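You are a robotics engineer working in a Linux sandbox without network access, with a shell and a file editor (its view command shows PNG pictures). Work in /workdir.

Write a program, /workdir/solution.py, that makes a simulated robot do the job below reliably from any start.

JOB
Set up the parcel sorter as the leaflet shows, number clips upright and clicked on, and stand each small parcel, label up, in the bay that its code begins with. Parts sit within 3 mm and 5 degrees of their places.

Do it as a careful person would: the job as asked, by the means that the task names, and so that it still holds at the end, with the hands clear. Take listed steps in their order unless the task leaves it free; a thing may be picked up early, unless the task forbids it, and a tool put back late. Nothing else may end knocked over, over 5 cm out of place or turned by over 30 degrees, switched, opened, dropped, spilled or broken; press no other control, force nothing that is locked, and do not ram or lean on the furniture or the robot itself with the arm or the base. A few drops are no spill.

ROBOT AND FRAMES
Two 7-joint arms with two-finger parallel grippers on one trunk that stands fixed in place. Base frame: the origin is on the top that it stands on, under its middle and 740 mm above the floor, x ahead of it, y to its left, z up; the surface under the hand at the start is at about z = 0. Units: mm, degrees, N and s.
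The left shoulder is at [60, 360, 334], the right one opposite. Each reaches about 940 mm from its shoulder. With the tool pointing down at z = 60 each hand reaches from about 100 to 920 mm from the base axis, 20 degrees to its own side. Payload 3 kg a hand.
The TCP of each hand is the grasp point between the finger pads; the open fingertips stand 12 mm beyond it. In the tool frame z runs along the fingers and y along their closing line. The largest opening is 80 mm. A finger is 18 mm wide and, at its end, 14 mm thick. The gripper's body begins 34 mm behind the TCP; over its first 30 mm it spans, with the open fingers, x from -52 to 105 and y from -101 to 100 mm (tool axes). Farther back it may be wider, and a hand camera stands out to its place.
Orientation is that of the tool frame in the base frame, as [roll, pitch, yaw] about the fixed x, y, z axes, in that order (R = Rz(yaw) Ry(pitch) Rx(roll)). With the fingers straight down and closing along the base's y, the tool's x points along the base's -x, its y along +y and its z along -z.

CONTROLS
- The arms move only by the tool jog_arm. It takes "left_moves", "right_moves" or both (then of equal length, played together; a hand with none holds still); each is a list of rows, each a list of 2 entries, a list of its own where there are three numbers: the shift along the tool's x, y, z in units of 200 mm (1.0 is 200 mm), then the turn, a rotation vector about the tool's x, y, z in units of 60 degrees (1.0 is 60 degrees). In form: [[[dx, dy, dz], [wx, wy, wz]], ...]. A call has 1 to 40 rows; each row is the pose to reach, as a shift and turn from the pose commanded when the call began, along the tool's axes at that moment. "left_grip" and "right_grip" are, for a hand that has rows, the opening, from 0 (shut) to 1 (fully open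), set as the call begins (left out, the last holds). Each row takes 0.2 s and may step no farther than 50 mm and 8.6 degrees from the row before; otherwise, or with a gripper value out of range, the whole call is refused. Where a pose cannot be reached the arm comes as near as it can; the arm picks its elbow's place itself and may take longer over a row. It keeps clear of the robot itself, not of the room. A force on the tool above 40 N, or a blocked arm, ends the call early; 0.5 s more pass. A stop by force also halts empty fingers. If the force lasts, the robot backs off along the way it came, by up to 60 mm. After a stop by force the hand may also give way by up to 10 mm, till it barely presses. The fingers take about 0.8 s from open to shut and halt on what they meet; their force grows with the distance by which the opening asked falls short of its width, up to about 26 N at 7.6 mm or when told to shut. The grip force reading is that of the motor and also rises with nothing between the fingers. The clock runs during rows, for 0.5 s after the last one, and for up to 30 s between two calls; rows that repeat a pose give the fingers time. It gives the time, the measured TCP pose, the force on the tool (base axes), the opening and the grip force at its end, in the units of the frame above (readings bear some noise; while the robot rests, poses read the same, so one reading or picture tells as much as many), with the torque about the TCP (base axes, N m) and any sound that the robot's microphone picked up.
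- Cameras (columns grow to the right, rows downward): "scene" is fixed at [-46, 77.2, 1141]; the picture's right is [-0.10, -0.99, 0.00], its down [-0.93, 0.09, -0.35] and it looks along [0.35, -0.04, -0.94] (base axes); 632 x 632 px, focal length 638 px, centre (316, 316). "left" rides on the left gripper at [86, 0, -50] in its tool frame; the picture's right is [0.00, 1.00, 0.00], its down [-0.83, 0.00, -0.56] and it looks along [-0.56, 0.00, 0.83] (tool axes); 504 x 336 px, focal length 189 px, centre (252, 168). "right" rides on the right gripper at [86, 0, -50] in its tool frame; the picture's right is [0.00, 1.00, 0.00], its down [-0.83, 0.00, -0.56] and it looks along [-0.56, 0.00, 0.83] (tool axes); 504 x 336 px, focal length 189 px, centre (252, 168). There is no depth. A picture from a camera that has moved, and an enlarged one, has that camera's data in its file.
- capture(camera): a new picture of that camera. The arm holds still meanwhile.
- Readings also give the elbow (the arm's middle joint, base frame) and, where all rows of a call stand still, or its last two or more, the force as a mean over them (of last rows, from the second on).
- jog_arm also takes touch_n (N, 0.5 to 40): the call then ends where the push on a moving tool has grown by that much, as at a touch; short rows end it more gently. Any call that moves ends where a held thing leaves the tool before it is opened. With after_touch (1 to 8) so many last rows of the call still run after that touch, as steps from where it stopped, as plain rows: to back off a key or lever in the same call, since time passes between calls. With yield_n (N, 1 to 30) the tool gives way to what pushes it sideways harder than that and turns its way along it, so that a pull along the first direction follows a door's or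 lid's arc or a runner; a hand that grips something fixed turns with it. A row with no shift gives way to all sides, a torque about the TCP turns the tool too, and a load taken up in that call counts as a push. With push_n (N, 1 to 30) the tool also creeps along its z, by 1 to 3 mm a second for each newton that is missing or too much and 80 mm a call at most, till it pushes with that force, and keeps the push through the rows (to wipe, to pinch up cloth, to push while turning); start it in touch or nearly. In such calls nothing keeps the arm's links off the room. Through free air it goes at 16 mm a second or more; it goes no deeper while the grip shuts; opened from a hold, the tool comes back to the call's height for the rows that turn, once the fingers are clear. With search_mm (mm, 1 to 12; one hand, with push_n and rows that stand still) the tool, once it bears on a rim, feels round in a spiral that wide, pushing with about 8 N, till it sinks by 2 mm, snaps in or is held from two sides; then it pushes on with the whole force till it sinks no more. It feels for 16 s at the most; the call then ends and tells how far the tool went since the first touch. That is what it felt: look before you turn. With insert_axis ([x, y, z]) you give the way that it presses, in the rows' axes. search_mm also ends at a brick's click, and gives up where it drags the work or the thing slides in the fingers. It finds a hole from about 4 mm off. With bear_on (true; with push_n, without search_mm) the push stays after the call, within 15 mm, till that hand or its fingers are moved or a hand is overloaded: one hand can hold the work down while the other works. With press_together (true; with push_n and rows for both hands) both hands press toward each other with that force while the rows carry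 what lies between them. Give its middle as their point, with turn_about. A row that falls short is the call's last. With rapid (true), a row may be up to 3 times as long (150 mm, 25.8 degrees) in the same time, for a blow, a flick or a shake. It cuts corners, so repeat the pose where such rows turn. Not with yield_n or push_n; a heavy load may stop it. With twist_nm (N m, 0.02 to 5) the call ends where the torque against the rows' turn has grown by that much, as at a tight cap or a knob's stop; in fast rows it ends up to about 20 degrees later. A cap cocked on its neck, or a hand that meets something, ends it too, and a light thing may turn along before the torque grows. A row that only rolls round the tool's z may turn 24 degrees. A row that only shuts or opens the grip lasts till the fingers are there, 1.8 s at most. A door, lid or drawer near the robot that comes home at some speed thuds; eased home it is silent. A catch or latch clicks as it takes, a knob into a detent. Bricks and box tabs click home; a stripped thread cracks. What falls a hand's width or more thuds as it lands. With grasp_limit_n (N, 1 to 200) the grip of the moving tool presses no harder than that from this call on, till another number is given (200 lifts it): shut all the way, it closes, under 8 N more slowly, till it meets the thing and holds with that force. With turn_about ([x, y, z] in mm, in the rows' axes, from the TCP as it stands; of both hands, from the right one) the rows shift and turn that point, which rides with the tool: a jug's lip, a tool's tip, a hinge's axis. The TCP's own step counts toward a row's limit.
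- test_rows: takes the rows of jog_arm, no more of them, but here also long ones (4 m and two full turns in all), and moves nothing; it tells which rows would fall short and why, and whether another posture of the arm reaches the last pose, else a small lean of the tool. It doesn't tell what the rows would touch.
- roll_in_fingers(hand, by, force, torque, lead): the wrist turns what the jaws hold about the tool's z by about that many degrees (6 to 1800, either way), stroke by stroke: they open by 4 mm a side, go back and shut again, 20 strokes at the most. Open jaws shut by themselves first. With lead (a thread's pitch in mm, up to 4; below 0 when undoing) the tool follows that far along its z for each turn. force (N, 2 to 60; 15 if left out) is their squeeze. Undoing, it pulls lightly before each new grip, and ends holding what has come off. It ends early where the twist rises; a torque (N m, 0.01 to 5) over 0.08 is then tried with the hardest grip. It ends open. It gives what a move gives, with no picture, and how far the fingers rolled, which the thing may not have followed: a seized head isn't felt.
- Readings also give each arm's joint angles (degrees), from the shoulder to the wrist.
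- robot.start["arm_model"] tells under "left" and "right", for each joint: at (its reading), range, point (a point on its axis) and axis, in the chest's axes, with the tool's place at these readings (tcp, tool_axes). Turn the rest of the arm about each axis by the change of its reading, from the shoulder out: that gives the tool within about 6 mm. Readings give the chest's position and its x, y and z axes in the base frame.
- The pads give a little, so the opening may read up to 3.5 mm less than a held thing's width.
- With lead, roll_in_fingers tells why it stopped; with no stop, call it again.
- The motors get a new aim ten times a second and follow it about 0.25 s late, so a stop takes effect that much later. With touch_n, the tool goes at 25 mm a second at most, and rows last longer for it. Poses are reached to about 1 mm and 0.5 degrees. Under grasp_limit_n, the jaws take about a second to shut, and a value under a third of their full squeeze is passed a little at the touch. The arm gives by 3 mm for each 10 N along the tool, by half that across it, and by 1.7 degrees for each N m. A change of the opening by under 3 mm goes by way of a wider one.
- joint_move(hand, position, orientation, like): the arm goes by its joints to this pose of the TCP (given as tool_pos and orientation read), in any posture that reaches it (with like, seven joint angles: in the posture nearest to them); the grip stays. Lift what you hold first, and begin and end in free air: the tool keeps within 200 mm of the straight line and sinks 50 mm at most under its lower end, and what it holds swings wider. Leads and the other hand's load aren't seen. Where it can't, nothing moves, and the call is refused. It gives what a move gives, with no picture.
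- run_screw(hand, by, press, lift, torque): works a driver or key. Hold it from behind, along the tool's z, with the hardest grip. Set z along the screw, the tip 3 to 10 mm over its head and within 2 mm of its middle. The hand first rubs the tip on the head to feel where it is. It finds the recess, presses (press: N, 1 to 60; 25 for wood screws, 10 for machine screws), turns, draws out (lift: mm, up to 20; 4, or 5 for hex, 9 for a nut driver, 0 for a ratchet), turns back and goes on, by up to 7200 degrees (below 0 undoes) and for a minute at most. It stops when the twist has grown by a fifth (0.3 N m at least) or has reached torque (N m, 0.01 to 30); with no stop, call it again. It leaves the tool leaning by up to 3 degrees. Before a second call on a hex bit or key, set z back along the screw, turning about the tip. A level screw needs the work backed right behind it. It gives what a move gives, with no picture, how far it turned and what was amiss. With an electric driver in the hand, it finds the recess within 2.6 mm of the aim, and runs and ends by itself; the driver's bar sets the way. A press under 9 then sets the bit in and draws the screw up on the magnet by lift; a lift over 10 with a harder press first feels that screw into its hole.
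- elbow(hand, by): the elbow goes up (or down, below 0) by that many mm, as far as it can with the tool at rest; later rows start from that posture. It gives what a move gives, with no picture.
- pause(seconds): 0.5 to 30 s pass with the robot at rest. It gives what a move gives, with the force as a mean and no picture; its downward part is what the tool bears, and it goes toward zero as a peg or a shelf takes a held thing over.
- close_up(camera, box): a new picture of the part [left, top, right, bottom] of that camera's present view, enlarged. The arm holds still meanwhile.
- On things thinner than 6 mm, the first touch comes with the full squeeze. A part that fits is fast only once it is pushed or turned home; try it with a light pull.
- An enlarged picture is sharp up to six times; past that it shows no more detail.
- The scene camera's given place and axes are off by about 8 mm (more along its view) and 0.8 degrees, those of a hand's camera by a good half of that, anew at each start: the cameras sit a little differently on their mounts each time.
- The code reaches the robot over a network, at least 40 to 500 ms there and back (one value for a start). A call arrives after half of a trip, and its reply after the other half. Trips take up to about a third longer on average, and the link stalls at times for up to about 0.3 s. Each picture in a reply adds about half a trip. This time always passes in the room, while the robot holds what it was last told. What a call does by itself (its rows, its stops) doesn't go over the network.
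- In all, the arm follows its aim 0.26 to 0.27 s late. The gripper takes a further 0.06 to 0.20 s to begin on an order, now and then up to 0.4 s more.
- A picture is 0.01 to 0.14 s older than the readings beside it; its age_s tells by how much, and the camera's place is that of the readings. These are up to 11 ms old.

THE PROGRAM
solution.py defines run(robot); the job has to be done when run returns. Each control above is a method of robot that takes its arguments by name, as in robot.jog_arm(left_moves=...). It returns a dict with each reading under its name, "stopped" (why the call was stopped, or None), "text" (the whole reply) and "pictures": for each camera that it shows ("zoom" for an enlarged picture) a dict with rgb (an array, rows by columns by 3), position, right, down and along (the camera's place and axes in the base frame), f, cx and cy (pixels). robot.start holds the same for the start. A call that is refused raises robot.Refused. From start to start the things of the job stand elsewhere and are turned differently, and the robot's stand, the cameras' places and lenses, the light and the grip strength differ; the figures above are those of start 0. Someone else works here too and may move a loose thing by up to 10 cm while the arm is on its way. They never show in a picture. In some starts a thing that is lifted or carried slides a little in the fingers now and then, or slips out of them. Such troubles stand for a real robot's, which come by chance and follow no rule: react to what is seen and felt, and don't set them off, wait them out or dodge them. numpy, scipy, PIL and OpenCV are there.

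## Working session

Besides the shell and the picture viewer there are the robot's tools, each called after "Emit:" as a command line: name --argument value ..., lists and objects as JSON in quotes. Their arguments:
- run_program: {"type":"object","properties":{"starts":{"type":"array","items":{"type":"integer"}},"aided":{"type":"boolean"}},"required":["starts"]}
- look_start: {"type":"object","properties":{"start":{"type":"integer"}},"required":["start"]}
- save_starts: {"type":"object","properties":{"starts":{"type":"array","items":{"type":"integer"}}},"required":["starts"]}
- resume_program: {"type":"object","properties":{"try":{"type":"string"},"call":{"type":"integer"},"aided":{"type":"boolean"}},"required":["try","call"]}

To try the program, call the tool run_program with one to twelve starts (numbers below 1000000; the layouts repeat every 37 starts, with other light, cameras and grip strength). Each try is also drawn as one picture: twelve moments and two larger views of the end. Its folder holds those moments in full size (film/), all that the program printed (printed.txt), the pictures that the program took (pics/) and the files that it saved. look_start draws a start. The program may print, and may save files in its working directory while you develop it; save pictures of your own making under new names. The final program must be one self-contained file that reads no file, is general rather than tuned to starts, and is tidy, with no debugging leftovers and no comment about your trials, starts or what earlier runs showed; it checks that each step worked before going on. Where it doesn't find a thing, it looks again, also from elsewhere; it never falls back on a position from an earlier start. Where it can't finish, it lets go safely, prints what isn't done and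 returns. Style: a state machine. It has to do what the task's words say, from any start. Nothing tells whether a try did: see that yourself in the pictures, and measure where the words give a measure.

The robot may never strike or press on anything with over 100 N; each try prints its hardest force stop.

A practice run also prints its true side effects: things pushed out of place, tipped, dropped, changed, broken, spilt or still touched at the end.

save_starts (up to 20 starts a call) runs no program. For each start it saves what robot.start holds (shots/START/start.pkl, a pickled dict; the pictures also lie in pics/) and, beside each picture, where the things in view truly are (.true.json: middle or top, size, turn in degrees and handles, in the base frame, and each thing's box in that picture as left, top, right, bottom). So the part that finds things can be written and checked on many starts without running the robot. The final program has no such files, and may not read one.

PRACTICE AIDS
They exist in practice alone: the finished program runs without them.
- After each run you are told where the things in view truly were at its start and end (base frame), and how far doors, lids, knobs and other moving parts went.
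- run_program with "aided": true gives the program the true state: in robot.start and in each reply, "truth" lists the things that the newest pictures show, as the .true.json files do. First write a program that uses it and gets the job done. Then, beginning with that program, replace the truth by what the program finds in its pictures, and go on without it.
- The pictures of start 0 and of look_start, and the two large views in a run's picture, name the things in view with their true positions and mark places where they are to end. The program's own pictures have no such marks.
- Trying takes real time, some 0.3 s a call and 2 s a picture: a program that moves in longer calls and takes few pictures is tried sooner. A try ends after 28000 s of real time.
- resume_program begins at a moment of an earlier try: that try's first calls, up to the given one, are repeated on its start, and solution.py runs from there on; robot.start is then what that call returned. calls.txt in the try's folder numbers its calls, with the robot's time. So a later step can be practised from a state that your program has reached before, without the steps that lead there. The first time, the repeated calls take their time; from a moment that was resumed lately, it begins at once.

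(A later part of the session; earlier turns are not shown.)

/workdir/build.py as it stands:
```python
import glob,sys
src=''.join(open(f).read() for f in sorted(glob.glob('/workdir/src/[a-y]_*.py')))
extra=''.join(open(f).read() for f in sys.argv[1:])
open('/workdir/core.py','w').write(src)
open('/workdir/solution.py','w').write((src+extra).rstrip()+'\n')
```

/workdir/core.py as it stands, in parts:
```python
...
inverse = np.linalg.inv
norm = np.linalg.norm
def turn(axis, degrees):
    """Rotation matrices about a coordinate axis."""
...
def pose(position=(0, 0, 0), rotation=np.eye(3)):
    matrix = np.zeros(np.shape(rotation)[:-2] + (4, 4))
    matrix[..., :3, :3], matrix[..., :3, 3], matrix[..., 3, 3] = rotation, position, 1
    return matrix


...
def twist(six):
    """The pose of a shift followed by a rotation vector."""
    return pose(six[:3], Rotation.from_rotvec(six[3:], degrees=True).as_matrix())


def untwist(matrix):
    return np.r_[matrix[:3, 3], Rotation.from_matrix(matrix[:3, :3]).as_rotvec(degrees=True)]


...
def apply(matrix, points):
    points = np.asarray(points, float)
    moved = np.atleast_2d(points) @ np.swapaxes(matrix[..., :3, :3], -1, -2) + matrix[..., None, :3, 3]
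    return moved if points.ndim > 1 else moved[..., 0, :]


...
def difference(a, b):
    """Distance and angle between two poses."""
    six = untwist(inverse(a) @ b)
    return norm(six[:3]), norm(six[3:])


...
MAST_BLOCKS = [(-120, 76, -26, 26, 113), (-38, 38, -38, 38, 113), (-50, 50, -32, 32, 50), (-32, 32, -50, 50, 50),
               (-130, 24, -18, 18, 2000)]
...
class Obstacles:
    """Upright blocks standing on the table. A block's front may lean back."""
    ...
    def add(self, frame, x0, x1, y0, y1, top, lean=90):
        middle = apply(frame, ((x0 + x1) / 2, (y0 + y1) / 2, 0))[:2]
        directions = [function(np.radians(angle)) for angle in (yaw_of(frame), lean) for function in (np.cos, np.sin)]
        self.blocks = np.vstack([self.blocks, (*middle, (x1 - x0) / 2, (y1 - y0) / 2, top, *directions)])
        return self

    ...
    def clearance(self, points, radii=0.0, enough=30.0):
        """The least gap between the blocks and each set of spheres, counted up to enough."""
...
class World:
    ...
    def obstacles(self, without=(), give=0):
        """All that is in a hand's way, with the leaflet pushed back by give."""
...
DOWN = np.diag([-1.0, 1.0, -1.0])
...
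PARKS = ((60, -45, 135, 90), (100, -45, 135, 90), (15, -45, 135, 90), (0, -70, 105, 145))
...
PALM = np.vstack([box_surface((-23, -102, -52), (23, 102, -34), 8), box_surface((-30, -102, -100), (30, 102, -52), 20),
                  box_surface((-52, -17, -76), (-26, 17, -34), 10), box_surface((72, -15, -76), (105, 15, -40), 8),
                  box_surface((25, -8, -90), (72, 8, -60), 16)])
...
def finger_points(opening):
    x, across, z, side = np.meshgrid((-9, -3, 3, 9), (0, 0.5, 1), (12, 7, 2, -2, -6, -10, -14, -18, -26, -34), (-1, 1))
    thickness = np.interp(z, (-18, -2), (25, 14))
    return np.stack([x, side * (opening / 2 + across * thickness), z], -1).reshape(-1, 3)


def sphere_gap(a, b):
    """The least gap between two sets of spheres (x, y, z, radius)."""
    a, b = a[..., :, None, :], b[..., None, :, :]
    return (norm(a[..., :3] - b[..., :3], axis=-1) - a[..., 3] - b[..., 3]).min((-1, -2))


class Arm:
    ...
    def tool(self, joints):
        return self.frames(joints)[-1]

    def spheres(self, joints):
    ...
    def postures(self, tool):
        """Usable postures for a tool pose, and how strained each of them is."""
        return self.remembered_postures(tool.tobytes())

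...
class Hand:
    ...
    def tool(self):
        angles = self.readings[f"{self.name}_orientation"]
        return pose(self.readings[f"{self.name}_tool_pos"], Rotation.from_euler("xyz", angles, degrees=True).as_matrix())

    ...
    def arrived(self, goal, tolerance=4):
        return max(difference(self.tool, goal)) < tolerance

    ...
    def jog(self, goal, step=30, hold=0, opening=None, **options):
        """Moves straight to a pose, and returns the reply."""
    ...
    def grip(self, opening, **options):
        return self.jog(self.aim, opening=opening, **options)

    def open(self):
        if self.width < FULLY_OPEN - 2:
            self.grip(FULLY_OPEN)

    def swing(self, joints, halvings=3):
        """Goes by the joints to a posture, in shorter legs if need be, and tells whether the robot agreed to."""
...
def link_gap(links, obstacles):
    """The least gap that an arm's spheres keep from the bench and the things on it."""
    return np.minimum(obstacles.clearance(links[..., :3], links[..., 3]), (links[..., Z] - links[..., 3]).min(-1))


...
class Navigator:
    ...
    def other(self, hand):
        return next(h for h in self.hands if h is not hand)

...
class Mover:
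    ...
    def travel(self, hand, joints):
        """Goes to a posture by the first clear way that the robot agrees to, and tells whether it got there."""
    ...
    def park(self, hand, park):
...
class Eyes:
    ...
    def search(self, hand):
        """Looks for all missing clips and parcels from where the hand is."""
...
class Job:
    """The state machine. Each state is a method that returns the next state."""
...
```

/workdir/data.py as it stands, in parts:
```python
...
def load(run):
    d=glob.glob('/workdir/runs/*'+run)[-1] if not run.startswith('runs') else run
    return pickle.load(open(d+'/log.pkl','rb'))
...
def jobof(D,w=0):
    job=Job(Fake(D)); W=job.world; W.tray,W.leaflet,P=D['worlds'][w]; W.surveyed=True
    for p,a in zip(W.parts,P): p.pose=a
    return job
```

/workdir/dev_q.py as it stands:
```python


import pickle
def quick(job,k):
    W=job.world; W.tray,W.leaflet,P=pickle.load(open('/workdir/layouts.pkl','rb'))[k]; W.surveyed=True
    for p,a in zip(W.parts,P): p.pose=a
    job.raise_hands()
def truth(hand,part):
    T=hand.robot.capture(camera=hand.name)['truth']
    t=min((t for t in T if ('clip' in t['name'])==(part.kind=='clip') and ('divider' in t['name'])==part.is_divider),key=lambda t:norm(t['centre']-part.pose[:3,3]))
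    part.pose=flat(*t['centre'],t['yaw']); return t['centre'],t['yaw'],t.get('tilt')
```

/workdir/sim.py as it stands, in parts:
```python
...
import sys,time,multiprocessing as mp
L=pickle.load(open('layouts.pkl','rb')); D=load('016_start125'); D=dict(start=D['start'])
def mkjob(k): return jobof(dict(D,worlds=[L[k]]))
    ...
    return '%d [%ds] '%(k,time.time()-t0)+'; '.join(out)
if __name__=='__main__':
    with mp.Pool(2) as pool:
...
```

```bash
cd /workdir; cat > ref.py <<'E'
from data import *
import re,sys
D=load('016_start125'); job=jobof(D); H={h.name:h for h in job.hands}
names=['foot']*6+['sh']*3+['up']*2+['elb']*3+['fore']*5+['wr']*3+['hand']*8+['fing']*2
num=r'-?\d+\.?\d*'
def pairs(hn,q,qo):
    a=H[hn].arm; o=H['left' if hn=='right' else 'right'].arm
    s=a.spheres(q); t=o.spheres(qo)
    g=lambda s,t:norm(s[:,None,:3]-t[None,:,:3],axis=-1)-s[:,None,3]-t[None,:,3]
    G=g(s,t); i,j=np.unravel_index(G.argmin(),G.shape); out='other %s%d-%s%d %.0f'%(names[i],i,names[j],j,G.min())
    G=g(s[14:],s[:11]); i,j=np.unravel_index(G.argmin(),G.shape); out+=' | own %s%d-%s%d %.0f'%(names[i+14],i+14,names[j],j,G.min())
    m=Obstacles()
    for b in MAST_BLOCKS: m.add(pose(),*b)
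    c=m.clearance(s[:,None,:3],s[:,None,3],enough=200); out+=' | mast %s%d %.0f'%(names[c.argmin()],c.argmin(),c.min())
    return out+' | z %.0f'%a.tool(q)[2,3]+' %s'%a.tool(q)[:2,3].round()
if __name__=='__main__':
  seen=[]
  for d in sorted(sum((glob.glob('runs/%s*/trace.txt'%a) for a in sys.argv[1:]),[])):
    for l in open(d):
        if 'REFUSED' in l and 'array' in l:
            hn=re.search(r'moved (\w+)',l); 
            if not hn: print(l); continue
            hn=hn.group(1); v=np.array(re.findall(num,l.split('moved')[1]),float).reshape(3,7)
            q,cur,oth=v[0],v[1 if hn=='left' else 2],v[2 if hn=='left' else 1]
            if np.abs(q-cur).max()<9 and not any(hn==h and np.abs(q-p).max()<9 for h,p in seen):
                seen.append((hn,q)); print(d[13:17],hn[0],q.astype(int),oth[:2].astype(int),pairs(hn,q,oth),'  FROM',pairs(hn,cur,oth).split(' | z')[0].replace('other','').replace('own','').replace('mast',''))
E
python ref.py 024
```

```text
t129 l [  63   38   11  104   -5   25 -177] [  0 -70] other hand27-foot4 38 | own fore14-up10 194 | mast elb11 32 | z 106 [ 253. -308.]   FROM  hand27-foot4 36 |  fore14-up10 193 |  elb11 35
t129 l [  55   41   19  113  -10   -5 -193] [  0 -70] other hand27-foot3 34 | own fore14-up10 184 | mast elb11 59 | z 105 [ 240. -319.]   FROM  hand27-foot4 28 |  fore14-up10 183 |  elb11 56
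t129 l [  65   34   12  103   -4   29 -193] [  0 -70] other hand27-foot4 10 | own fore14-up10 195 | mast elb11 44 | z 154 [ 224. -326.]   FROM  hand27-foot4 28 |  fore14-up10 194 |  elb11 46
t129 r [  16    5   24  164  146  -25 -197] [-60 -45] other elb12-elb11 342 | own hand27-foot3 21 | mast fore17 115 | z 104 [ 236. -324.]   FROM  elb12-elb11 343 |  hand27-foot3 42 |  fore17 115
t129 l [50 12  5 95 -2 91 -3] [-131  -66] other fore17-elb12 22 | own fore14-up10 203 | mast elb13 124 | z 369 [387. -91.]   FROM  fore17-elb13 56 |  fore14-up10 201 |  elb13 132
t129 l [ 55  44   2  70  -2  66 -19] [-132  -66] other fore15-elb12 17 | own fore14-up10 216 | mast elb11 90 | z 216 [ 477. -265.]   FROM  fore15-elb12 50 |  fore14-up10 215 |  elb11 107
t129 l [ 56  48   1  43  -1  89 -19] [-132  -66] other fore15-elb12 -5 | own fore14-up10 212 | mast elb11 94 | z 353 [ 483. -276.]   FROM  fore15-elb13 39 |  fore14-up10 209 |  elb11 109
t141 l [  35   33   46  116    3   44 -101] [-97 -45] other hand27-foot4 16 | own fore14-up10 180 | mast hand24 75 | z 150 [ 122. -229.]   FROM  fore17-up10 79 |  fore14-up10 179 |  hand24 98
t141 l [  49   20    9  113   41   66 -117] [-132  -66] other fore15-elb11 30 | own fore14-up10 184 | mast elb11 108 | z 212 [ 273. -174.]   FROM  fore15-elb11 55 |  fore14-up10 183 |  elb11 117
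t141 l [ 47  29  30 113  26  51  61] [-97 -45] other hand24-foot4 27 | own fore14-up10 184 | mast elb11 86 | z 155 [ 135. -229.]   FROM  hand24-foot4 21 |  fore14-up10 183 |  hand27 84
t141 l [ 66  31   5 107  54  72  43] [-97 -45] other hand24-foot4 25 | own fore14-up10 191 | mast elb11 52 | z 163 [ 118. -232.]   FROM  hand24-foot4 67 |  fore14-up10 189 |  elb11 67
t141 l [  19   57   58  122 -125   13 -144] [-60 -45] other hand28-foot4 38 | own fore14-up10 172 | mast wr21 45 | z 103 [  75. -226.]   FROM  hand28-foot4 17 |  fore14-up10 174 |  wr21 55
t141 r [ 125    2  -50  167 -154  -27  -10] [-60 -45] other fore15-up10 259 | own hand27-foot3 25 | mast fore17 19 | z 114 [  25. -220.]   FROM  fore15-up10 266 |  hand27-foot3 33 |  fore17 32
t141 r [-22 -61   0 116   0 124   1] [71 50] other sh8-fore17 26 | own fore14-up10 180 | mast elb12 145 | z 642 [ 174. -406.]   FROM  sh8-fore17 36 |  fore14-up10 184 |  elb12 171
t142 l [  54   32    0   87    0   61 -118] [-132  -66] other fore15-elb12 38 | own fore14-up10 208 | mast elb11 74 | z 237 [ 472. -207.]   FROM  fore17-elb12 72 |  fore14-up10 208 |  elb11 87
t142 l [53 32  1 86 -1 62 39] [-132  -66] other fore15-elb12 39 | own fore14-up10 209 | mast elb11 76 | z 244 [ 476. -207.]   FROM  fore17-elb12 69 |  fore14-up10 208 |  elb11 88
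t142 r [ 78  30   4 118  12  18 -35] [-97 -45] other hand29-foot3 26 | own fore14-up10 178 | mast fore16 24 | z 105 [151. 272.]   FROM  hand29-foot3 24 |  fore14-up10 176 |  fore16 19
t142 l [-65 -45   0 135   0  90   0] [75 30] other sh6-wr20 16 | own fore14-up10 152 | mast elb11 113 | z 491 [190. 638.]   FROM  sh6-wr20 20 |  fore14-up10 152 |  elb11 112
t142 l [-62 -40   1 118   1 102  -1] [75 30] other sh6-wr20 13 | own fore14-up10 178 | mast elb11 135 | z 583 [213. 626.]   FROM  sh6-wr20 19 |  fore14-up10 178 |  elb11 137
t142 r [ 64  30  19 119  10  28 -79] [-97 -45] other hand24-foot3 18 | own fore14-up10 176 | mast fore16 22 | z 96 [116. 242.]   FROM  fore18-up9 52 |  fore14-up10 175 |  fore16 61
t142 r [ 59  31  23 126  -1   3 -27] [-60 -45] other hand29-foot4 30 | own fore14-up10 166 | mast fore16 25 | z 104 [131. 260.]   FROM  wr21-sh6 58 |  fore14-up10 166 |  fore18 27
t142 r [ 69  29  15 120  13  23 -65] [-97 -45] other hand29-foot3 18 | own fore14-up10 175 | mast fore16 16 | z 102 [114. 252.]   FROM  fore18-up10 46 |  fore14-up10 174 |  fore18 68
t142 r [ 72  29   9 126   0   0 -11] [-60 -45] other hand27-foot3 29 | own fore14-up10 166 | mast fore16 14 | z 111 [154. 264.]   FROM  hand27-foot4 47 |  fore14-up10 166 |  fore18 26
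t146 r [-100    8   65  170  131  -10 -171] [-60 -45] other up10-elb11 469 | own fore15-sh8 18 | mast foot0 200 | z 66 [ 164. -506.]   FROM  up10-elb11 469 |  fore15-sh8 15 |  foot0 200
t146 r [ -34    6   -8  161 -149  -25   20] [-60 -45] other sh8-up10 451 | own hand27-foot3 37 | mast foot0 200 | z 104 [ 246. -416.]   FROM  sh8-up10 447 |  hand27-foot3 37 |  foot0 200
t146 r [ -39    6   -3  161 -153  -25 -159] [-60 -45] other sh8-up10 456 | own hand24-foot3 25 | mast foot0 200 | z 104 [ 237. -418.]   FROM  sh8-up10 449 |  hand24-foot3 29 |  foot0 200
t146 l [  42   50   39   92  -37   53 -151] [  0 -70] other hand27-foot3 29 | own fore14-up10 205 | mast elb11 109 | z 94 [ 247. -297.]   FROM  hand27-foot3 43 |  fore14-up10 205 |  elb11 108
t146 l [ 74  36   2 106   7  23 -21] [-97 -45] other hand24-foot4 13 | own fore14-up10 192 | mast elb11 29 | z 112 [ 228. -312.]   FROM  hand24-foot4 38 |  fore14-up10 193 |  elb11 29
t146 r [-68 -45  -1 135  -1  90   1] [72 36] other foot4-hand24 35 | own fore14-up10 152 | mast elb12 113 | z 491 [ 166. -648.]   FROM  foot4-hand24 35 |  fore14-up10 152 |  elb12 115
t146 r [-67 -40   1 118   1 102  -1] [72 36] other foot4-hand24 35 | own fore14-up10 178 | mast elb12 134 | z 583 [ 190. -638.]   FROM  foot4-hand24 35 |  fore14-up10 178 |  elb12 135
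t146 r [  14    6   28  163  142  -24 -188] [-60 -45] other elb12-elb11 341 | own hand27-foot3 37 | mast fore17 114 | z 101 [ 250. -311.]   FROM  elb12-elb11 342 |  hand27-foot3 39 |  fore17 114
```

```bash
cd /workdir; grep -n -B6 "does not reach" runs/024_start142/trace.txt | cut -c1-220 | head -40; grep -n -B5 "does not reach" runs/024_start141/trace.txt | cut -c1-220 | head; grep -rhl test_rows runs/*/calls.txt | head -3; grep -rh -A3 "fall short\|falls short" runs/00*/printed.txt | cut -c1-400 | head -20
```

```text
950-  #751 pic83 close_up
951-confirm right clip 5 -> True cpu0.1
952-    truth number clip [131.0, 262.0, 10.0] 36.0 0 err [ 0.2 -0.8 -0. ] off place [-278.8 -102.9  -42. ]
953-  #752 t1425 jog_a r [131.7 261.  106. ] w 47.8 F [-0.4  0.2  0.2] M [ 2  0 -2] {'right_grip': 0.5962500000000001}   
954-  #753 t1427 jog_a r [131.5 261.3  93.8] w 47.8 F [ 0.8 -0.4 -0.6] M [-1 -2  2] {'touch_n': 5}   
955-  #754 t1428 jog_a r [131.5 261.3  93.9] w 47.8 F [-0.1  0.4  0.2] M [ 1 -6  3] {'touch_n': 5}   
956:take SETBACK the right arm does not reach clip 5
957:PRINT Setback: the right arm does not reach clip 5.
--
976-  #769 pic85 close_up
977-confirm right clip 5 -> True cpu0.1
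978-    truth number clip [131.0, 262.0, 10.0] 36.0 0 err [ 0.3 -1.  -0. ] off place [-278.8 -102.9  -42. ]
979-  #770 t1495 jog_a r [131.5 260.6 106.1] w 48.8 F [ 0.  -0.2 -0.3] M [-2  0 -1] {'right_grip': 0.60375}   
980-  #771 t1497 jog_a r [131.6 260.7  94. ] w 48.8 F [-0.7 -0.3  0.5] M [-1 -4 -1] {'touch_n': 5}   
981-  #772 t1498 jog_a r [131.7 260.7  94.1] w 48.8 F [-0.6  0.   0.2] M [-3  2 -3] {'touch_n': 5}   
982:take SETBACK the right arm does not reach clip 5
983:PRINT Setback: the right arm does not reach clip 5.
--
1065-  #843 pic88 close_up
1066-confirm right clip 5 -> True cpu0.1
1067-    truth number clip [131.0, 262.0, 10.0] 36.0 0 err [ 0.4 -0.9 -0. ] off place [-278.8 -102.9  -42. ]
1068-  #844 t1651 jog_a r [149.4 271.1 106.1] w 79.5 F [-0.1 -0.7  0.7] M [2 2 1] {'right_grip': 1.0}   
1069-  #845 t1653 jog_a r [148.8 271.2  92.9] w 79.5 F [1.1 0.1 0.5] M [ 1 -1  3] {'touch_n': 5}   
1070-  #846 t1654 jog_a r [148.8 271.2  93.1] w 79.5 F [ 0.5 -0.8  0.4] M [ 5 -1  1] {'touch_n': 5}   
1071:take SETBACK the right arm does not reach clip 5
1072:PRINT Setback: the right arm does not reach clip 5.
1193-confirm left parcel 1 -> True cpu0.1
1194-    truth small parcel [97.0, -231.0, 31.0] -176.0 0 err [ 0.4 -0.6  0. ] off place [ 391.5 -199.3   -5.8]
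1195-  #892 t1555 jog_a l [  33.9 -224.3  164.4] w 3.8 F [-0.2 -0.3 -0.5] M [ 2  2 -2] {'left_grip': 0.0625}   
1196-  #893 t1559 jog_a l [  34.6 -223.9   94.3] w 3.8 F [ 0.1 -0.4  0. ] M [ 0  0 -2] {'touch_n': 5}   
1197-  #894 t1560 jog_a l [  34.5 -223.9   94.5] w 3.8 F [ 0.7 -0.6  0. ] M [-2 -1  4] {'touch_n': 5}   
1198:push SETBACK the left arm does not reach parcel 1
1199:PRINT Setback: the left arm does not reach parcel 1.
runs/004_start14/calls.txt
runs/009_start53/calls.txt
runs/020_start134/calls.txt
left hand would fall short: row 2 (row 2: the arm would meet the robot's body; short by 546.0 mm and 0.0 degrees; no clear posture reaches the last pose from here; it does with the tool turned by [8.0, -29.0, 0.0] degrees about the base axes)
{'stopped': None, 'text': 't: 11.0\nleft_tool_pos: [258.6, 188.8, 107.7]\nleft_orientation: [-180.0, 1.9, -179.9]\nleft_ft_force: [-0.5, -0.2, -0.6]\nleft_mean force: [0.09, 0.0, 0.12]\nleft_moment: [0.0, 0.0, 0.05]\nleft_width: 0.0\nleft_grip_force: 15.2\nleft_joint angles: [-15.2, -73.2, 91.7, 173.8, 90.0, 71.2, -8.7]\nleft_elbow: [-210.3, 202.8, 422.8]\nright_tool_pos: [449.2, -300.3, 299.3]\nr
--
  TEST {'stopped': None, 'text': 'right hand would fall short: row 4 (row 4: joint 3 at its end (1 is at the shoulder); short by 16.0 mm and 0.0 degrees; another posture of the arm reaches the last pose)', 'right hand would fall short': 'row 4 (row 4: joint 3 at its end (1 is at the shoulder); short by 16.0 mm and 0.0 degrees; another posture of the arm reaches the last pose)'}
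run right 4 [  60. -570.   20.] at [  58.7 -572.2   19.2] [ 0.4 -0.  -0.1] F [0.1, 0.4, 0.3] None M [-0.01, -0.01, 0.0] w 80.1 {} t 16.4 real 3.2
     q [40.4, -35.7, -120.7, 173.6, 68.4, -32.6, -60.2] 
shot scene None real 1.5 (632, 632, 3)
```

```bash
cd /workdir; cat > dev_x.py <<'E'


import re
def run(robot):
    np.set_printoptions(precision=0,suppress=True,linewidth=200)
    job=Job(robot); quick(job,31); L,R=job.hands
    job.mover.park(L,PARKS[0])
    def go(h,tool):
        J,s=h.arm.postures(tool); return job.mover.travel(h,J[s.argmin()])
    def test(h,poses):
        rows=[untwist(inverse(h.aim)@p) for p in poses]
        r=robot.test_rows(**{h.name+'_moves':[[list(s[:3]/200),list(s[3:]/60)] for s in rows]})
        return r['text']
    for yaw in (45,135):
        rot=turn(Z,yaw)@DOWN
        print(go(R,pose((260,150,200),rot)),R.joints)
        for w in (0,80):
            R.grip(w)
            for x,y in ((131,262),(150,240),(170,220),(190,200),(200,360),(240,360),(60,220),(60,180),(150,150),(150,100)):
                zs=np.arange(200,5,-5)
                t=test(R,[pose((x,y,z),rot) for z in zs])
                m=re.search(r'row[s]? (\d+)',t)
                print(yaw,w,x,y,zs[int(m.group(1))-1] if m else None,t[22:260])
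E
python build.py dev_q.py dev_x.py
```

```text
(no output)
```

Emit:
run_program --starts '[142]'

```text
start 142: the program ran to its end; ended at 39 s after 49 calls; force stops 0; side effects: none; picture: runs/027_start142/film.png
truly, at the start (base frame, mm): short divider middle [296.0, 302.0, 22.0], turned 0.0 degrees; short divider middle [296.0, 264.0, 22.0], turned 0.0 degrees; short divider middle [296.0, 226.0, 22.0], turned 0.0 degrees; short divider middle [296.0, 188.0, 22.0], turned 0.0 degrees; long divider middle [466.0, -45.0, 22.0], turned -90.0 degrees; small parcel middle [410.0, -386.0, 31.0], turned 93.0 degrees; small parcel middle [271.0, -443.0, 36.0], turned 46.0 degrees; small parcel middle [310.0, -557.0, 28.0], turned 20.0 degrees; small parcel middle [577.0, -398.0, 34.0], turned -6.0 degrees; small parcel middle [127.0, -179.0, 29.0], turned 120.0 degrees; small parcel middle [304.0, -330.0, 38.0], turned 154.0 degrees; number clip middle [552.0, 188.0, 10.0], turned 59.0 degrees; number clip middle [137.0, 129.0, 10.0], turned -157.0 degrees; number clip middle [465.0, 286.0, 10.0], turned 84.0 degrees; number clip middle [172.0, -92.0, 10.0], turned 130.0 degrees; number clip middle [131.0, 262.0, 10.0], turned 36.0 degrees
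truly, at the end (base frame, mm): short divider middle [296.0, 302.0, 22.0], turned 0.0 degrees; short divider middle [296.0, 264.0, 22.0], turned 0.0 degrees; short divider middle [296.0, 226.0, 22.0], turned 0.0 degrees; short divider middle [296.0, 188.0, 22.0], turned 0.0 degrees; long divider middle [466.0, -45.0, 22.0], turned -90.0 degrees; small parcel middle [410.0, -386.0, 31.0], turned 93.0 degrees; small parcel middle [271.0, -443.0, 36.0], turned 46.0 degrees; small parcel middle [127.0, -179.0, 29.0], turned 120.0 degrees; small parcel middle [304.0, -330.0, 38.0], turned 154.0 degrees; number clip middle [552.0, 188.0, 10.0], turned 59.0 degrees; number clip middle [137.0, 129.0, 10.0], turned -157.0 degrees; number clip middle [465.0, 286.0, 10.0], turned 84.0 degrees; number clip middle [172.0, -92.0, 10.0], turned 130.0 degrees; number clip middle [131.0, 262.0, 10.0], turned 36.0 degrees; number clip middle [434.0, 397.0, 10.0], turned 159.0 degrees; steel roller middle [257.0, 420.0, 24.0], turned 0.0 degrees
30, 31, 32, 33, 34, 35, 36, 37, 38, 39 (row 1: the arm would meet the other arm; short by 41.0 mm and 0.0 degrees; anoth
135 0 60 220 200 short: row 1, 2, 3, 4, 5, 6, 7, 8, 9, 10, 11, 12, 13, 14, 15, 16, 17, 18, 19, 20, 21, 22, 23, 24, 25, 26, 27, 28, 29, 30, 31, 32, 33, 34, 35, 36, 37, 38, 39 (row 1: the arm would meet the other arm; short by 98.0 mm and 0.0 degrees; no cl
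135 0 60 180 200 short: row 1, 2, 3, 4, 5, 6, 7, 8, 9, 10, 11, 12, 13, 14, 15, 16, 17, 18, 19, 20, 21, 22, 23 (row 1: the arm would meet the other arm; short by 69.0 mm and 0.0 degrees; another posture of the arm reaches the last pose)
135 0 150 150 None 
135 0 150 100 None 
135 80 131 262 200 short: row 1, 2, 3, 4, 5, 6, 7, 8, 9, 10, 11, 12, 13, 14, 15, 16, 17, 18, 19, 20, 21, 22, 23, 24, 25, 26, 27, 28, 29, 30, 31, 32, 33, 34, 35, 36, 37, 38, 39 (row 1: the arm would meet the other arm; short by 78.0 mm and 0.0 degrees; no cl
135 80 150 240 200 short: row 1, 2, 3, 4, 5, 6, 7, 8, 9, 10, 11, 12, 13, 14, 15, 16, 17, 18, 19, 20, 21, 22, 23, 24, 25, 26, 27, 28, 29, 30, 31, 32, 33, 34, 35, 36, 37, 38, 39 (row 1: the arm would meet the other arm; short by 50.0 mm and 0.0 degrees; no cl
135 80 170 220 200 short: row 1, 2, 3, 4, 5, 6, 7, 8, 9, 10, 11, 12, 13, 14, 15, 16, 17, 18, 19, 20, 21, 22, 23, 24, 25, 26, 27, 28, 29, 30, 31, 32, 33, 34, 35, 36, 37, 38, 39 (row 1: the arm would meet the other arm; short by 19.0 mm and 0.0 degrees; anoth
135 80 190 200 None 
135 80 200 360 200 short: row 1, 2, 3, 4, 5, 6, 7, 8, 9, 10, 11, 12, 13, 14, 15, 16, 17, 18, 19, 20, 21, 22, 23, 24, 25, 26, 27, 28, 29, 30, 31, 32, 33, 34, 35, 36, 37, 38, 39 (row 1: the arm would meet the other arm; short by 110.0 mm and 0.0 degrees; no c
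135 80 240 360 200 short: row 1, 2, 3, 4, 5, 6, 7, 8, 9, 10, 11, 12, 13, 14, 15, 16, 17, 18, 19, 20, 21, 22, 23, 24, 25, 26, 27, 28, 29, 30, 31, 32, 33, 34, 35, 36, 37, 38, 39 (row 1: the arm would meet the other arm; short by 41.0 mm and 0.0 degrees; anoth
135 80 60 220 200 short: row 1, 2, 3, 4, 5, 6, 7, 8, 9, 10, 11, 12, 13, 14, 15, 16, 17, 18, 19, 20, 21, 22, 23, 24, 25, 26, 27, 28, 29, 30, 31, 32, 33, 34, 35, 36, 37, 38, 39 (row 1: the arm would meet the other arm; short by 98.0 mm and 0.0 degrees; no cl
135 80 60 180 200 short: row 1, 2, 3, 4, 5, 6, 7, 8, 9, 10, 11, 12, 13, 14, 15, 16, 17, 18, 19, 20, 21, 22, 23 (row 1: the arm would meet the other arm; short by 69.0 mm and 0.0 degrees; another posture of the arm reaches the last pose)
135 80 150 150 None 
135 80 150 100 None
```

```bash
cd /workdir; sed -E 's/row [0-9]+(, [0-9]+)*,? ([0-9]+) \(/..\2 (/' runs/027_start142/printed.txt | cut -c1-150
```

```text
True [ 70.  10.  -1. 127.   0.  43.  24.]
45 0 131 262 200 short: ..39 (row 1: the arm would meet the other arm; short by 127.0 mm and 0.0 degrees; no c
45 0 150 240 200 short: ..39 (row 1: the arm would meet the other arm; short by 98.0 mm and 0.0 degrees; no cl
45 0 170 220 200 short: ..39 (row 1: the arm would meet the other arm; short by 69.0 mm and 0.0 degrees; no cl
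45 0 190 200 200 short: ..39 (row 1: the arm would meet the other arm; short by 40.0 mm and 0.0 degrees; no clear posture reaches the last pose from h
45 0 200 360 200 short: ..39 (row 1: the arm would meet the other arm; short by 169.0 mm and 0.0 degrees; no c
45 0 240 360 200 short: ..39 (row 1: the arm would meet the other arm; short by 150.0 mm and 0.0 degrees; anot
45 0 60 220 200 short: ..39 (row 1: the arm would meet the other arm; short by 151.0 mm and 0.0 degrees; no c
45 0 60 180 200 short: ..39 (row 1: the arm would meet the other arm; short by 21.0 mm and 0.0 degrees; anoth
45 0 150 150 None 
45 0 150 100 None 
45 80 131 262 200 short: ..39 (row 1: the arm would meet the other arm; short by 127.0 mm and 0.0 degrees; no c
45 80 150 240 200 short: ..39 (row 1: the arm would meet the other arm; short by 98.0 mm and 0.0 degrees; no cl
45 80 170 220 200 short: ..39 (row 1: the arm would meet the other arm; short by 69.0 mm and 0.0 degrees; no cl
45 80 190 200 200 short: ..39 (row 1: the arm would meet the other arm; short by 40.0 mm and 0.0 degrees; no clear posture reaches the last pose from 
45 80 200 360 200 short: ..39 (row 1: the arm would meet the other arm; short by 169.0 mm and 0.0 degrees; no c
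45 80 240 360 200 short: ..39 (row 1: the arm would meet the other arm; short by 150.0 mm and 0.0 degrees; anot
45 80 60 220 200 short: ..39 (row 1: the arm would meet the other arm; short by 151.0 mm and 0.0 degrees; no c
45 80 60 180 200 short: ..39 (row 1: the arm would meet the other arm; short by 21.0 mm and 0.0 degrees; anoth
45 80 150 150 None 
45 80 150 100 None 
True [ 69.  10.  -1. 127.   0.  43. -66.]
135 0 131 262 200 short: ..39 (row 1: the arm would meet the other arm; short by 78.0 mm and 0.0 degrees; no cl
135 0 150 240 200 short: ..39 (row 1: the arm would meet the other arm; short by 50.0 mm and 0.0 degrees; no cl
135 0 170 220 200 short: ..39 (row 1: the arm would meet the other arm; short by 19.0 mm and 0.0 degrees; anoth
135 0 190 200 None 
135 0 200 360 200 short: ..39 (row 1: the arm would meet the other arm; short by 110.0 mm and 0.0 degrees; no c
135 0 240 360 200 short: ..39 (row 1: the arm would meet the other arm; short by 41.0 mm and 0.0 degrees; anoth
135 0 60 220 200 short: ..39 (row 1: the arm would meet the other arm; short by 98.0 mm and 0.0 degrees; no cl
135 0 60 180 200 short: ..23 (row 1: the arm would meet the other arm; short by 69.0 mm and 0.0 degrees; another posture of the arm reaches the last p
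135 0 150 150 None 
135 0 150 100 None 
135 80 131 262 200 short: ..39 (row 1: the arm would meet the other arm; short by 78.0 mm and 0.0 degrees; no cl
135 80 150 240 200 short: ..39 (row 1: the arm would meet the other arm; short by 50.0 mm and 0.0 degrees; no cl
135 80 170 220 200 short: ..39 (row 1: the arm would meet the other arm; short by 19.0 mm and 0.0 degrees; anoth
135 80 190 200 None 
135 80 200 360 200 short: ..39 (row 1: the arm would meet the other arm; short by 110.0 mm and 0.0 degrees; no c
135 80 240 360 200 short: ..39 (row 1: the arm would meet the other arm; short by 41.0 mm and 0.0 degrees; anoth
135 80 60 220 200 short: ..39 (row 1: the arm would meet the other arm; short by 98.0 mm and 0.0 degrees; no cl
135 80 60 180 200 short: ..23 (row 1: the arm would meet the other arm; short by 69.0 mm and 0.0 degrees; another posture of the arm reaches the last 
135 80 150 150 None 
135 80 150 100 None 
```

```bash
cd /workdir; cat > dev_x.py <<'E'


def run(robot):
    np.set_printoptions(precision=0,suppress=True,linewidth=200)
    t=[t for t in robot.start['truth'] if 'clip' in t['name'] or 'parcel' in t['name']]
    LL=pickle.load(open('/workdir/layouts.pkl','rb'))
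    k=int(np.argmin([sum(min(norm(p[:3,3]-x['centre']) for p in l[2] if p is not None) for x in t) for l in LL]))
    job=Job(robot); quick(job,k); nav=job.mover.navigator; ob=job.world.obstacles(); rng=np.random.default_rng(k); data=[]
    mast=Obstacles()
    for b in MAST_BLOCKS: mast.add(pose(),*b)
    room=job.world.obstacles(); room.blocks=room.blocks[len(MAST_BLOCKS):]
    def selfgap(h,q):
        a=h.arm; o=nav.other(h); s=a.spheres(q)
        return min(sphere_gap(s[:11],s[14:]),sphere_gap(s,o.arm.spheres(o.joints)),mast.clearance(s[9:,:3],s[9:,3],enough=200))
    def free(h,tool,q):
        p=apply(tool,np.vstack([PALM[::3],finger_points(h.width)[::2]]))
        return min(room.clearance(p),p[:,Z].min()+6,link_gap(h.arm.spheres(q)[h.arm.LINKS],room)-10)>12
    def note(kind,h,**kw): data.append(dict(kind=kind,hand=h.name,q=h.joints,qo=nav.other(h).joints,w=h.width,tool=h.tool,**kw))
    n=0
    for block in range(6):
        h=job.hands[block%2]; o=nav.other(h)
        try:
            job.mover.park(h,PARKS[0]); job.mover.park(o,PARKS[block//2 if block<4 else 0])
        except Setback as e: print(e); continue
        got=0
        while got<11:
            c=[o.arm.shoulder,h.arm.shoulder,o.arm.shoulder,np.zeros(3)][got%4]
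            a=np.radians(rng.uniform(-110,110)); r=rng.uniform(130,330)
            p=np.array([c[0]+r*np.cos(a),c[1]+r*np.sin(a),rng.choice([30,60,100,150])])
            if p[0]<20: continue
            tool=pose(p,turn(Z,rng.uniform(0,360))@DOWN@turn(Y,rng.choice([0,0,15,-15,30,-30,45])))
            J,s=h.arm.postures(tool)
            if not len(J): continue
            q=J[np.argmin(s+rng.uniform(0,1.5,len(s)))]
            if not 45<selfgap(h,q)<100 or not free(h,tool,q): continue
            try:
                if not job.mover.travel(h,q): note('notravel',h,goal=q); got+=1; continue
            except Setback: continue
            got+=1; note('jm',h); home=h.aim; done=0
            for _ in range(150):
                six=np.r_[rng.normal(0,50,3),rng.normal(0,7,3)]
                if norm(six[:3])>130: continue
                ok=True; qq=h.joints
                for sh in (.33,.66,1):
                    T=home@twist(six*sh); J,s=h.arm.postures(T)
                    if not len(J): ok=False; break
                    qq=J[norm(J-qq,axis=1).argmin()]
                    if not free(h,T,qq): ok=False; break
                if not ok or selfgap(h,qq)>5: continue
                r=h.jog(T,step=10,hold=1); short=max(difference(h.tool,T)); qb=h.joints; tb=h.tool
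                note('edge',h,short=short,stopped=r['stopped'],text=r['text'][-300:] if short>4 else '',force=h.force)
                h.aim=h.tool if short>4 else h.aim
                t=robot.test_rows(**{h.name+'_moves':[[[0,0,0],[0,0,0]]]}) if False else None
                # where does the robot count from?
                r=robot.jog_arm(**{h.name+'_moves':[[[0,0,0],[0,0,0]]]}); h.readings.update(r)
                q0=data[[i for i,d in enumerate(data) if d['kind']=='jm'][-1]]['q']
                back=h.swing(q0,0) if True else None
                note('back',h,ok=back)
                if not back:
                    h.jog(home,step=10); note('jogback',h,miss=max(difference(h.tool,home)))
                    if not h.swing(q0,0): break
                if short>4:
                    for sh in (.95,.8,.6):
                        qt=q0+(qb-q0)*sh
                        try: ok=h.swing(qt,0)
                        except Setback: ok=None
                        note('try',h,goal=qt,ok=ok,share=sh)
                        if ok is not False:
                            try: h.swing(q0,0)
                            except Setback: pass
                            break
                done+=1
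                if done==3 or not h.arrived(home,6): break
        pickle.dump(data,open('edges.pkl','wb'))
    print(k,len(data),sum(d['kind']=='edge' and d['short']>4 for d in data))
E
python - <<'E'
import re
s=open('/workdir/dev_x.py').read()
s=s.replace("back=h.swing(q0,0) if True else None","try: back=h.swing(q0,0)\n                except Setback: break")
s=s.replace("                    if not h.swing(q0,0): break","                    try:\n                        if not h.swing(q0,0): break\n                    except Setback: break")
open('/workdir/dev_x.py','w').write(s)
E
python build.py dev_q.py dev_x.py; python -c "import solution"
```

```text
(no output)
```

Emit:
run_program --starts '[114,132,127,116]' --aided true

```text
start 114: the program crashed; ended at 0 s after 0 calls; force stops 0; side effects: none; picture: runs/028_start114/film.png
truly, at the start (base frame, mm): short divider middle [296.0, 502.0, 22.0], turned 0.0 degrees; short divider middle [296.0, 464.0, 22.0], turned 0.0 degrees; short divider middle [296.0, 426.0, 22.0], turned 0.0 degrees; short divider middle [296.0, 388.0, 22.0], turned 0.0 degrees; long divider middle [466.0, 155.0, 22.0], turned -90.0 degrees; small parcel middle [352.0, -227.0, 31.0], turned 132.0 degrees; small parcel middle [174.0, -220.0, 36.0], turned 38.0 degrees; small parcel middle [175.0, 107.0, 28.0], turned -162.0 degrees; small parcel middle [349.0, -84.0, 34.0], turned -167.0 degrees; small parcel middle [548.0, -275.0, 29.0], turned 123.0 degrees; number clip middle [402.0, 363.0, 10.0], turned -65.0 degrees; number clip middle [664.0, 396.0, 10.0], turned -145.0 degrees; number clip middle [560.0, 481.0, 10.0], turned -60.0 degrees; number clip middle [163.0, 200.0, 10.0], turned -104.0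 degrees; number clip middle [435.0, 434.0, 10.0], turned 154.0 degrees; number clip middle [422.0, 275.0, 10.0], turned 13.0 degrees
truly, at the end (base frame, mm): short divider middle [296.0, 502.0, 22.0], turned 0.0 degrees; short divider middle [296.0, 464.0, 22.0], turned 0.0 degrees; short divider middle [296.0, 426.0, 22.0], turned 0.0 degrees; short divider middle [296.0, 388.0, 22.0], turned 0.0 degrees; long divider middle [466.0, 155.0, 22.0], turned -90.0 degrees; small parcel middle [352.0, -227.0, 31.0], turned 132.0 degrees; small parcel middle [174.0, -220.0, 36.0], turned 38.0 degrees; small parcel middle [175.0, 107.0, 28.0], turned -162.0 degrees; small parcel middle [349.0, -84.0, 34.0], turned -167.0 degrees; small parcel middle [548.0, -275.0, 29.0], turned 123.0 degrees; number clip middle [402.0, 363.0, 10.0], turned -65.0 degrees; number clip middle [664.0, 396.0, 10.0], turned -145.0 degrees; number clip middle [560.0, 481.0, 10.0], turned -60.0 degrees; number clip middle [163.0, 200.0, 10.0], turned -104.0 degrees; number clip middle [435.0, 434.0, 10.0], turned 154.0 degrees; number clip middle [422.0, 275.0, 10.0], turned 13.0 degrees
Traceback (most recent call last):
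  File "solution.py", line 1958, in run
    k=int(np.argmin([sum(min(norm(p[:3,3]-x['centre']) for p in l[2] if p is not None) for x in t) for l in LL]))
                     ~~~^^^^^^^^^^^^^^^^^^^^^^^^^^^^^^^^^^^^^^^^^^^^^^^^^^^^^^^^^^^^^^^^^^^^^^^^^^
  File "solution.py", line 1958, in <genexpr>
    k=int(np.argmin([sum(min(norm(p[:3,3]-x['centre']) for p in l[2] if p is not None) for x in t) for l in LL]))
                                                                ~^^^
TypeError: 'int' object is not subscriptable

start 132: the program crashed; ended at 0 s after 0 calls; force stops 0; side effects: none; picture: runs/028_start132/film.png
truly, at the start (base frame, mm): short divider middle [296.0, -98.0, 22.0], turned 0.0 degrees; short divider middle [296.0, -136.0, 22.0], turned 0.0 degrees; short divider middle [296.0, -174.0, 22.0], turned 0.0 degrees; short divider middle [296.0, -212.0, 22.0], turned 0.0 degrees; long divider middle [466.0, -445.0, 22.0], turned -90.0 degrees; small parcel middle [348.0, -865.0, 31.0], turned -44.0 degrees; small parcel middle [558.0, -818.0, 36.0], turned -9.0 degrees; small parcel middle [254.0, -694.0, 28.0], turned -8.0 degrees; small parcel middle [528.0, -691.0, 34.0], turned -171.0 degrees; small parcel middle [60.0, -619.0, 29.0], turned 166.0 degrees; small parcel middle [186.0, -965.0, 38.0], turned -21.0 degrees; number clip middle [431.0, -239.0, 10.0], turned 125.0 degrees; number clip middle [440.0, -83.0, 10.0], turned 74.0 degrees; number clip middle [435.0, -184.0, 10.0], turned -117.0 degrees; number clip middle [509.0, -206.0, 10.0], turned 76.0 degrees; number clip middle [429.0, -347.0, 10.0], turned -66.0 degrees
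truly, at the end (base frame, mm): short divider middle [296.0, -98.0, 22.0], turned 0.0 degrees; short divider middle [296.0, -136.0, 22.0], turned 0.0 degrees; short divider middle [296.0, -174.0, 22.0], turned 0.0 degrees; short divider middle [296.0, -212.0, 22.0], turned 0.0 degrees; long divider middle [466.0, -445.0, 22.0], turned -90.0 degrees; small parcel middle [348.0, -865.0, 31.0], turned -44.0 degrees; small parcel middle [558.0, -818.0, 36.0], turned -9.0 degrees; small parcel middle [254.0, -694.0, 28.0], turned -8.0 degrees; small parcel middle [528.0, -691.0, 34.0], turned -171.0 degrees; small parcel middle [60.0, -619.0, 29.0], turned 166.0 degrees; small parcel middle [186.0, -965.0, 38.0], turned -21.0 degrees; number clip middle [431.0, -239.0, 10.0], turned 125.0 degrees; number clip middle [440.0, -83.0, 10.0], turned 74.0 degrees; number clip middle [435.0, -184.0, 10.0], turned -117.0 degrees; number clip middle [509.0, -206.0, 10.0], turned 76.0 degrees; number clip middle [429.0, -347.0, 10.0], turned -66.0 degrees
Traceback (most recent call last):
  File "solution.py", line 1958, in run
    k=int(np.argmin([sum(min(norm(p[:3,3]-x['centre']) for p in l[2] if p is not None) for x in t) for l in LL]))
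                     ~~~^^^^^^^^^^^^^^^^^^^^^^^^^^^^^^^^^^^^^^^^^^^^^^^^^^^^^^^^^^^^^^^^^^^^^^^^^^
  File "solution.py", line 1958, in <genexpr>
    k=int(np.argmin([sum(min(norm(p[:3,3]-x['centre']) for p in l[2] if p is not None) for x in t) for l in LL]))
                                                                ~^^^
TypeError: 'int' object is not subscriptable

start 127: the program crashed; ended at 0 s after 0 calls; force stops 0; side effects: none; picture: runs/028_start127/film.png
truly, at the start (base frame, mm): short divider middle [296.0, 352.0, 22.0], turned 0.0 degrees; short divider middle [296.0, 314.0, 22.0], turned 0.0 degrees; short divider middle [296.0, 276.0, 22.0], turned 0.0 degrees; short divider middle [296.0, 238.0, 22.0], turned 0.0 degrees; long divider middle [466.0, 5.0, 22.0], turned -90.0 degrees; small parcel middle [423.0, -437.0, 31.0], turned -30.0 degrees; small parcel middle [540.0, -376.0, 36.0], turned -149.0 degrees; small parcel middle [137.0, -199.0, 28.0], turned 21.0 degrees; small parcel middle [465.0, -271.0, 34.0], turned 23.0 degrees; small parcel middle [359.0, -266.0, 29.0], turned -107.0 degrees; small parcel middle [216.0, -375.0, 38.0], turned 110.0 degrees; number clip middle [572.0, 411.0, 10.0], turned -174.0 degrees; number clip middle [440.0, 243.0, 10.0], turned 38.0 degrees; number clip middle [178.0, 10.0, 10.0], turned 134.0 degrees; number clip middle [587.0, 310.0, 10.0], turned 59.0 degrees; number clip middle [522.0, 364.0, 10.0], turned -155.0 degrees
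truly, at the end (base frame, mm): short divider middle [296.0, 352.0, 22.0], turned 0.0 degrees; short divider middle [296.0, 314.0, 22.0], turned 0.0 degrees; short divider middle [296.0, 276.0, 22.0], turned 0.0 degrees; short divider middle [296.0, 238.0, 22.0], turned 0.0 degrees; long divider middle [466.0, 5.0, 22.0], turned -90.0 degrees; small parcel middle [423.0, -437.0, 31.0], turned -30.0 degrees; small parcel middle [540.0, -376.0, 36.0], turned -149.0 degrees; small parcel middle [137.0, -199.0, 28.0], turned 21.0 degrees; small parcel middle [465.0, -271.0, 34.0], turned 23.0 degrees; small parcel middle [359.0, -266.0, 29.0], turned -107.0 degrees; small parcel middle [216.0, -375.0, 38.0], turned 110.0 degrees; number clip middle [572.0, 411.0, 10.0], turned -174.0 degrees; number clip middle [440.0, 243.0, 10.0], turned 38.0 degrees; number clip middle [178.0, 10.0, 10.0], turned 134.0 degrees; number clip middle [587.0, 310.0, 10.0], turned 59.0 degrees; number clip middle [522.0, 364.0, 10.0], turned -155.0 degrees
Traceback (most recent call last):
  File "solution.py", line 1958, in run
    k=int(np.argmin([sum(min(norm(p[:3,3]-x['centre']) for p in l[2] if p is not None) for x in t) for l in LL]))
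                     ~~~^^^^^^^^^^^^^^^^^^^^^^^^^^^^^^^^^^^^^^^^^^^^^^^^^^^^^^^^^^^^^^^^^^^^^^^^^^
  File "solution.py", line 1958, in <genexpr>
    k=int(np.argmin([sum(min(norm(p[:3,3]-x['centre']) for p in l[2] if p is not None) for x in t) for l in LL]))
                                                                ~^^^
TypeError: 'int' object is not subscriptable

start 116: the program crashed; ended at 0 s after 0 calls; force stops 0; side effects: none; picture: runs/028_start116/film.png
truly, at the start (base frame, mm): short divider middle [296.0, 2.0, 22.0], turned 0.0 degrees; short divider middle [296.0, -36.0, 22.0], turned 0.0 degrees; short divider middle [296.0, -74.0, 22.0], turned 0.0 degrees; short divider middle [296.0, -112.0, 22.0], turned 0.0 degrees; long divider middle [466.0, -345.0, 22.0], turned -90.0 degrees; small parcel middle [269.0, -853.0, 31.0], turned 87.0 degrees; small parcel middle [530.0, -702.0, 36.0], turned -16.0 degrees; small parcel middle [86.0, -563.0, 28.0], turned -141.0 degrees; small parcel middle [397.0, -683.0, 34.0], turned 18.0 degrees; small parcel middle [326.0, -575.0, 29.0], turned 41.0 degrees; small parcel middle [30.0, -705.0, 38.0], turned 145.0 degrees; number clip middle [584.0, -86.0, 10.0], turned -124.0 degrees; number clip middle [437.0, 152.0, 10.0], turned -10.0 degrees; number clip middle [421.0, -124.0, 10.0], turned -31.0 degrees; number clip middle [526.0, -103.0, 10.0], turned 70.0 degrees; number clip middle [427.0, -366.0, 10.0], turned 111.0 degrees
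truly, at the end (base frame, mm): short divider middle [296.0, 2.0, 22.0], turned 0.0 degrees; short divider middle [296.0, -36.0, 22.0], turned 0.0 degrees; short divider middle [296.0, -74.0, 22.0], turned 0.0 degrees; short divider middle [296.0, -112.0, 22.0], turned 0.0 degrees; long divider middle [466.0, -345.0, 22.0], turned -90.0 degrees; small parcel middle [269.0, -853.0, 31.0], turned 87.0 degrees; small parcel middle [530.0, -702.0, 36.0], turned -16.0 degrees; small parcel middle [86.0, -563.0, 28.0], turned -141.0 degrees; small parcel middle [397.0, -683.0, 34.0], turned 18.0 degrees; small parcel middle [326.0, -575.0, 29.0], turned 41.0 degrees; small parcel middle [30.0, -705.0, 38.0], turned 145.0 degrees; number clip middle [584.0, -86.0, 10.0], turned -124.0 degrees; number clip middle [437.0, 152.0, 10.0], turned -10.0 degrees; number clip middle [421.0, -124.0, 10.0], turned -31.0 degrees; number clip middle [526.0, -103.0, 10.0], turned 70.0 degrees; number clip middle [427.0, -366.0, 10.0], turned 111.0 degrees
Traceback (most recent call last):
  File "solution.py", line 1958, in run
    k=int(np.argmin([sum(min(norm(p[:3,3]-x['centre']) for p in l[2] if p is not None) for x in t) for l in LL]))
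                     ~~~^^^^^^^^^^^^^^^^^^^^^^^^^^^^^^^^^^^^^^^^^^^^^^^^^^^^^^^^^^^^^^^^^^^^^^^^^^
  File "solution.py", line 1958, in <genexpr>
    k=int(np.argmin([sum(min(norm(p[:3,3]-x['centre']) for p in l[2] if p is not None) for x in t) for l in LL]))
                                                                ~^^^
TypeError: 'int' object is not subscriptable
```

```bash
cd /workdir; sed -i 's/for l in LL\]))/for l in [LL[i] for i in range(37)]]))/' dev_x.py; python build.py dev_q.py dev_x.py
```

```text
(no output)
```

Emit:
run_program --starts '[132]' --aided true

```text
start 132: the program ran to its end; ended at 1542 s after 746 calls; force stops 1, the hardest at 40 N; side effects: none; picture: runs/029_start132/film.png
truly, at the start (base frame, mm): short divider middle [296.0, -98.0, 22.0], turned 0.0 degrees; short divider middle [296.0, -136.0, 22.0], turned 0.0 degrees; short divider middle [296.0, -174.0, 22.0], turned 0.0 degrees; short divider middle [296.0, -212.0, 22.0], turned 0.0 degrees; long divider middle [466.0, -445.0, 22.0], turned -90.0 degrees; small parcel middle [348.0, -865.0, 31.0], turned -44.0 degrees; small parcel middle [558.0, -818.0, 36.0], turned -9.0 degrees; small parcel middle [254.0, -694.0, 28.0], turned -8.0 degrees; small parcel middle [528.0, -691.0, 34.0], turned -171.0 degrees; small parcel middle [60.0, -619.0, 29.0], turned 166.0 degrees; small parcel middle [186.0, -965.0, 38.0], turned -21.0 degrees; number clip middle [431.0, -239.0, 10.0], turned 125.0 degrees; number clip middle [440.0, -83.0, 10.0], turned 74.0 degrees; number clip middle [435.0, -184.0, 10.0], turned -117.0 degrees; number clip middle [509.0, -206.0, 10.0], turned 76.0 degrees; number clip middle [429.0, -347.0, 10.0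], turned -66.0 degrees
truly, at the end (base frame, mm): short divider middle [296.0, -98.0, 22.0], turned 0.0 degrees; short divider middle [310.0, -136.0, 22.0], turned 0.0 degrees; short divider middle [302.0, -174.0, 22.0], turned 0.0 degrees; short divider middle [298.0, -210.0, 22.0], turned 0.0 degrees; long divider middle [466.0, -445.0, 22.0], turned -90.0 degrees; small parcel middle [348.0, -865.0, 31.0], turned -44.0 degrees; small parcel middle [558.0, -818.0, 36.0], turned -9.0 degrees; small parcel middle [254.0, -694.0, 28.0], turned -8.0 degrees; small parcel middle [528.0, -691.0, 34.0], turned -171.0 degrees; small parcel middle [60.0, -619.0, 29.0], turned 166.0 degrees; small parcel middle [186.0, -965.0, 38.0], turned -21.0 degrees; number clip middle [431.0, -239.0, 10.0], turned 125.0 degrees; number clip middle [440.0, -83.0, 10.0], turned 74.0 degrees; number clip middle [435.0, -184.0, 10.0], turned -117.0 degrees; number clip middle [509.0, -206.0, 10.0], turned 76.0 degrees; number clip middle [429.0, -347.0, 10.0], turned -66.0 degrees
21 433 45
```

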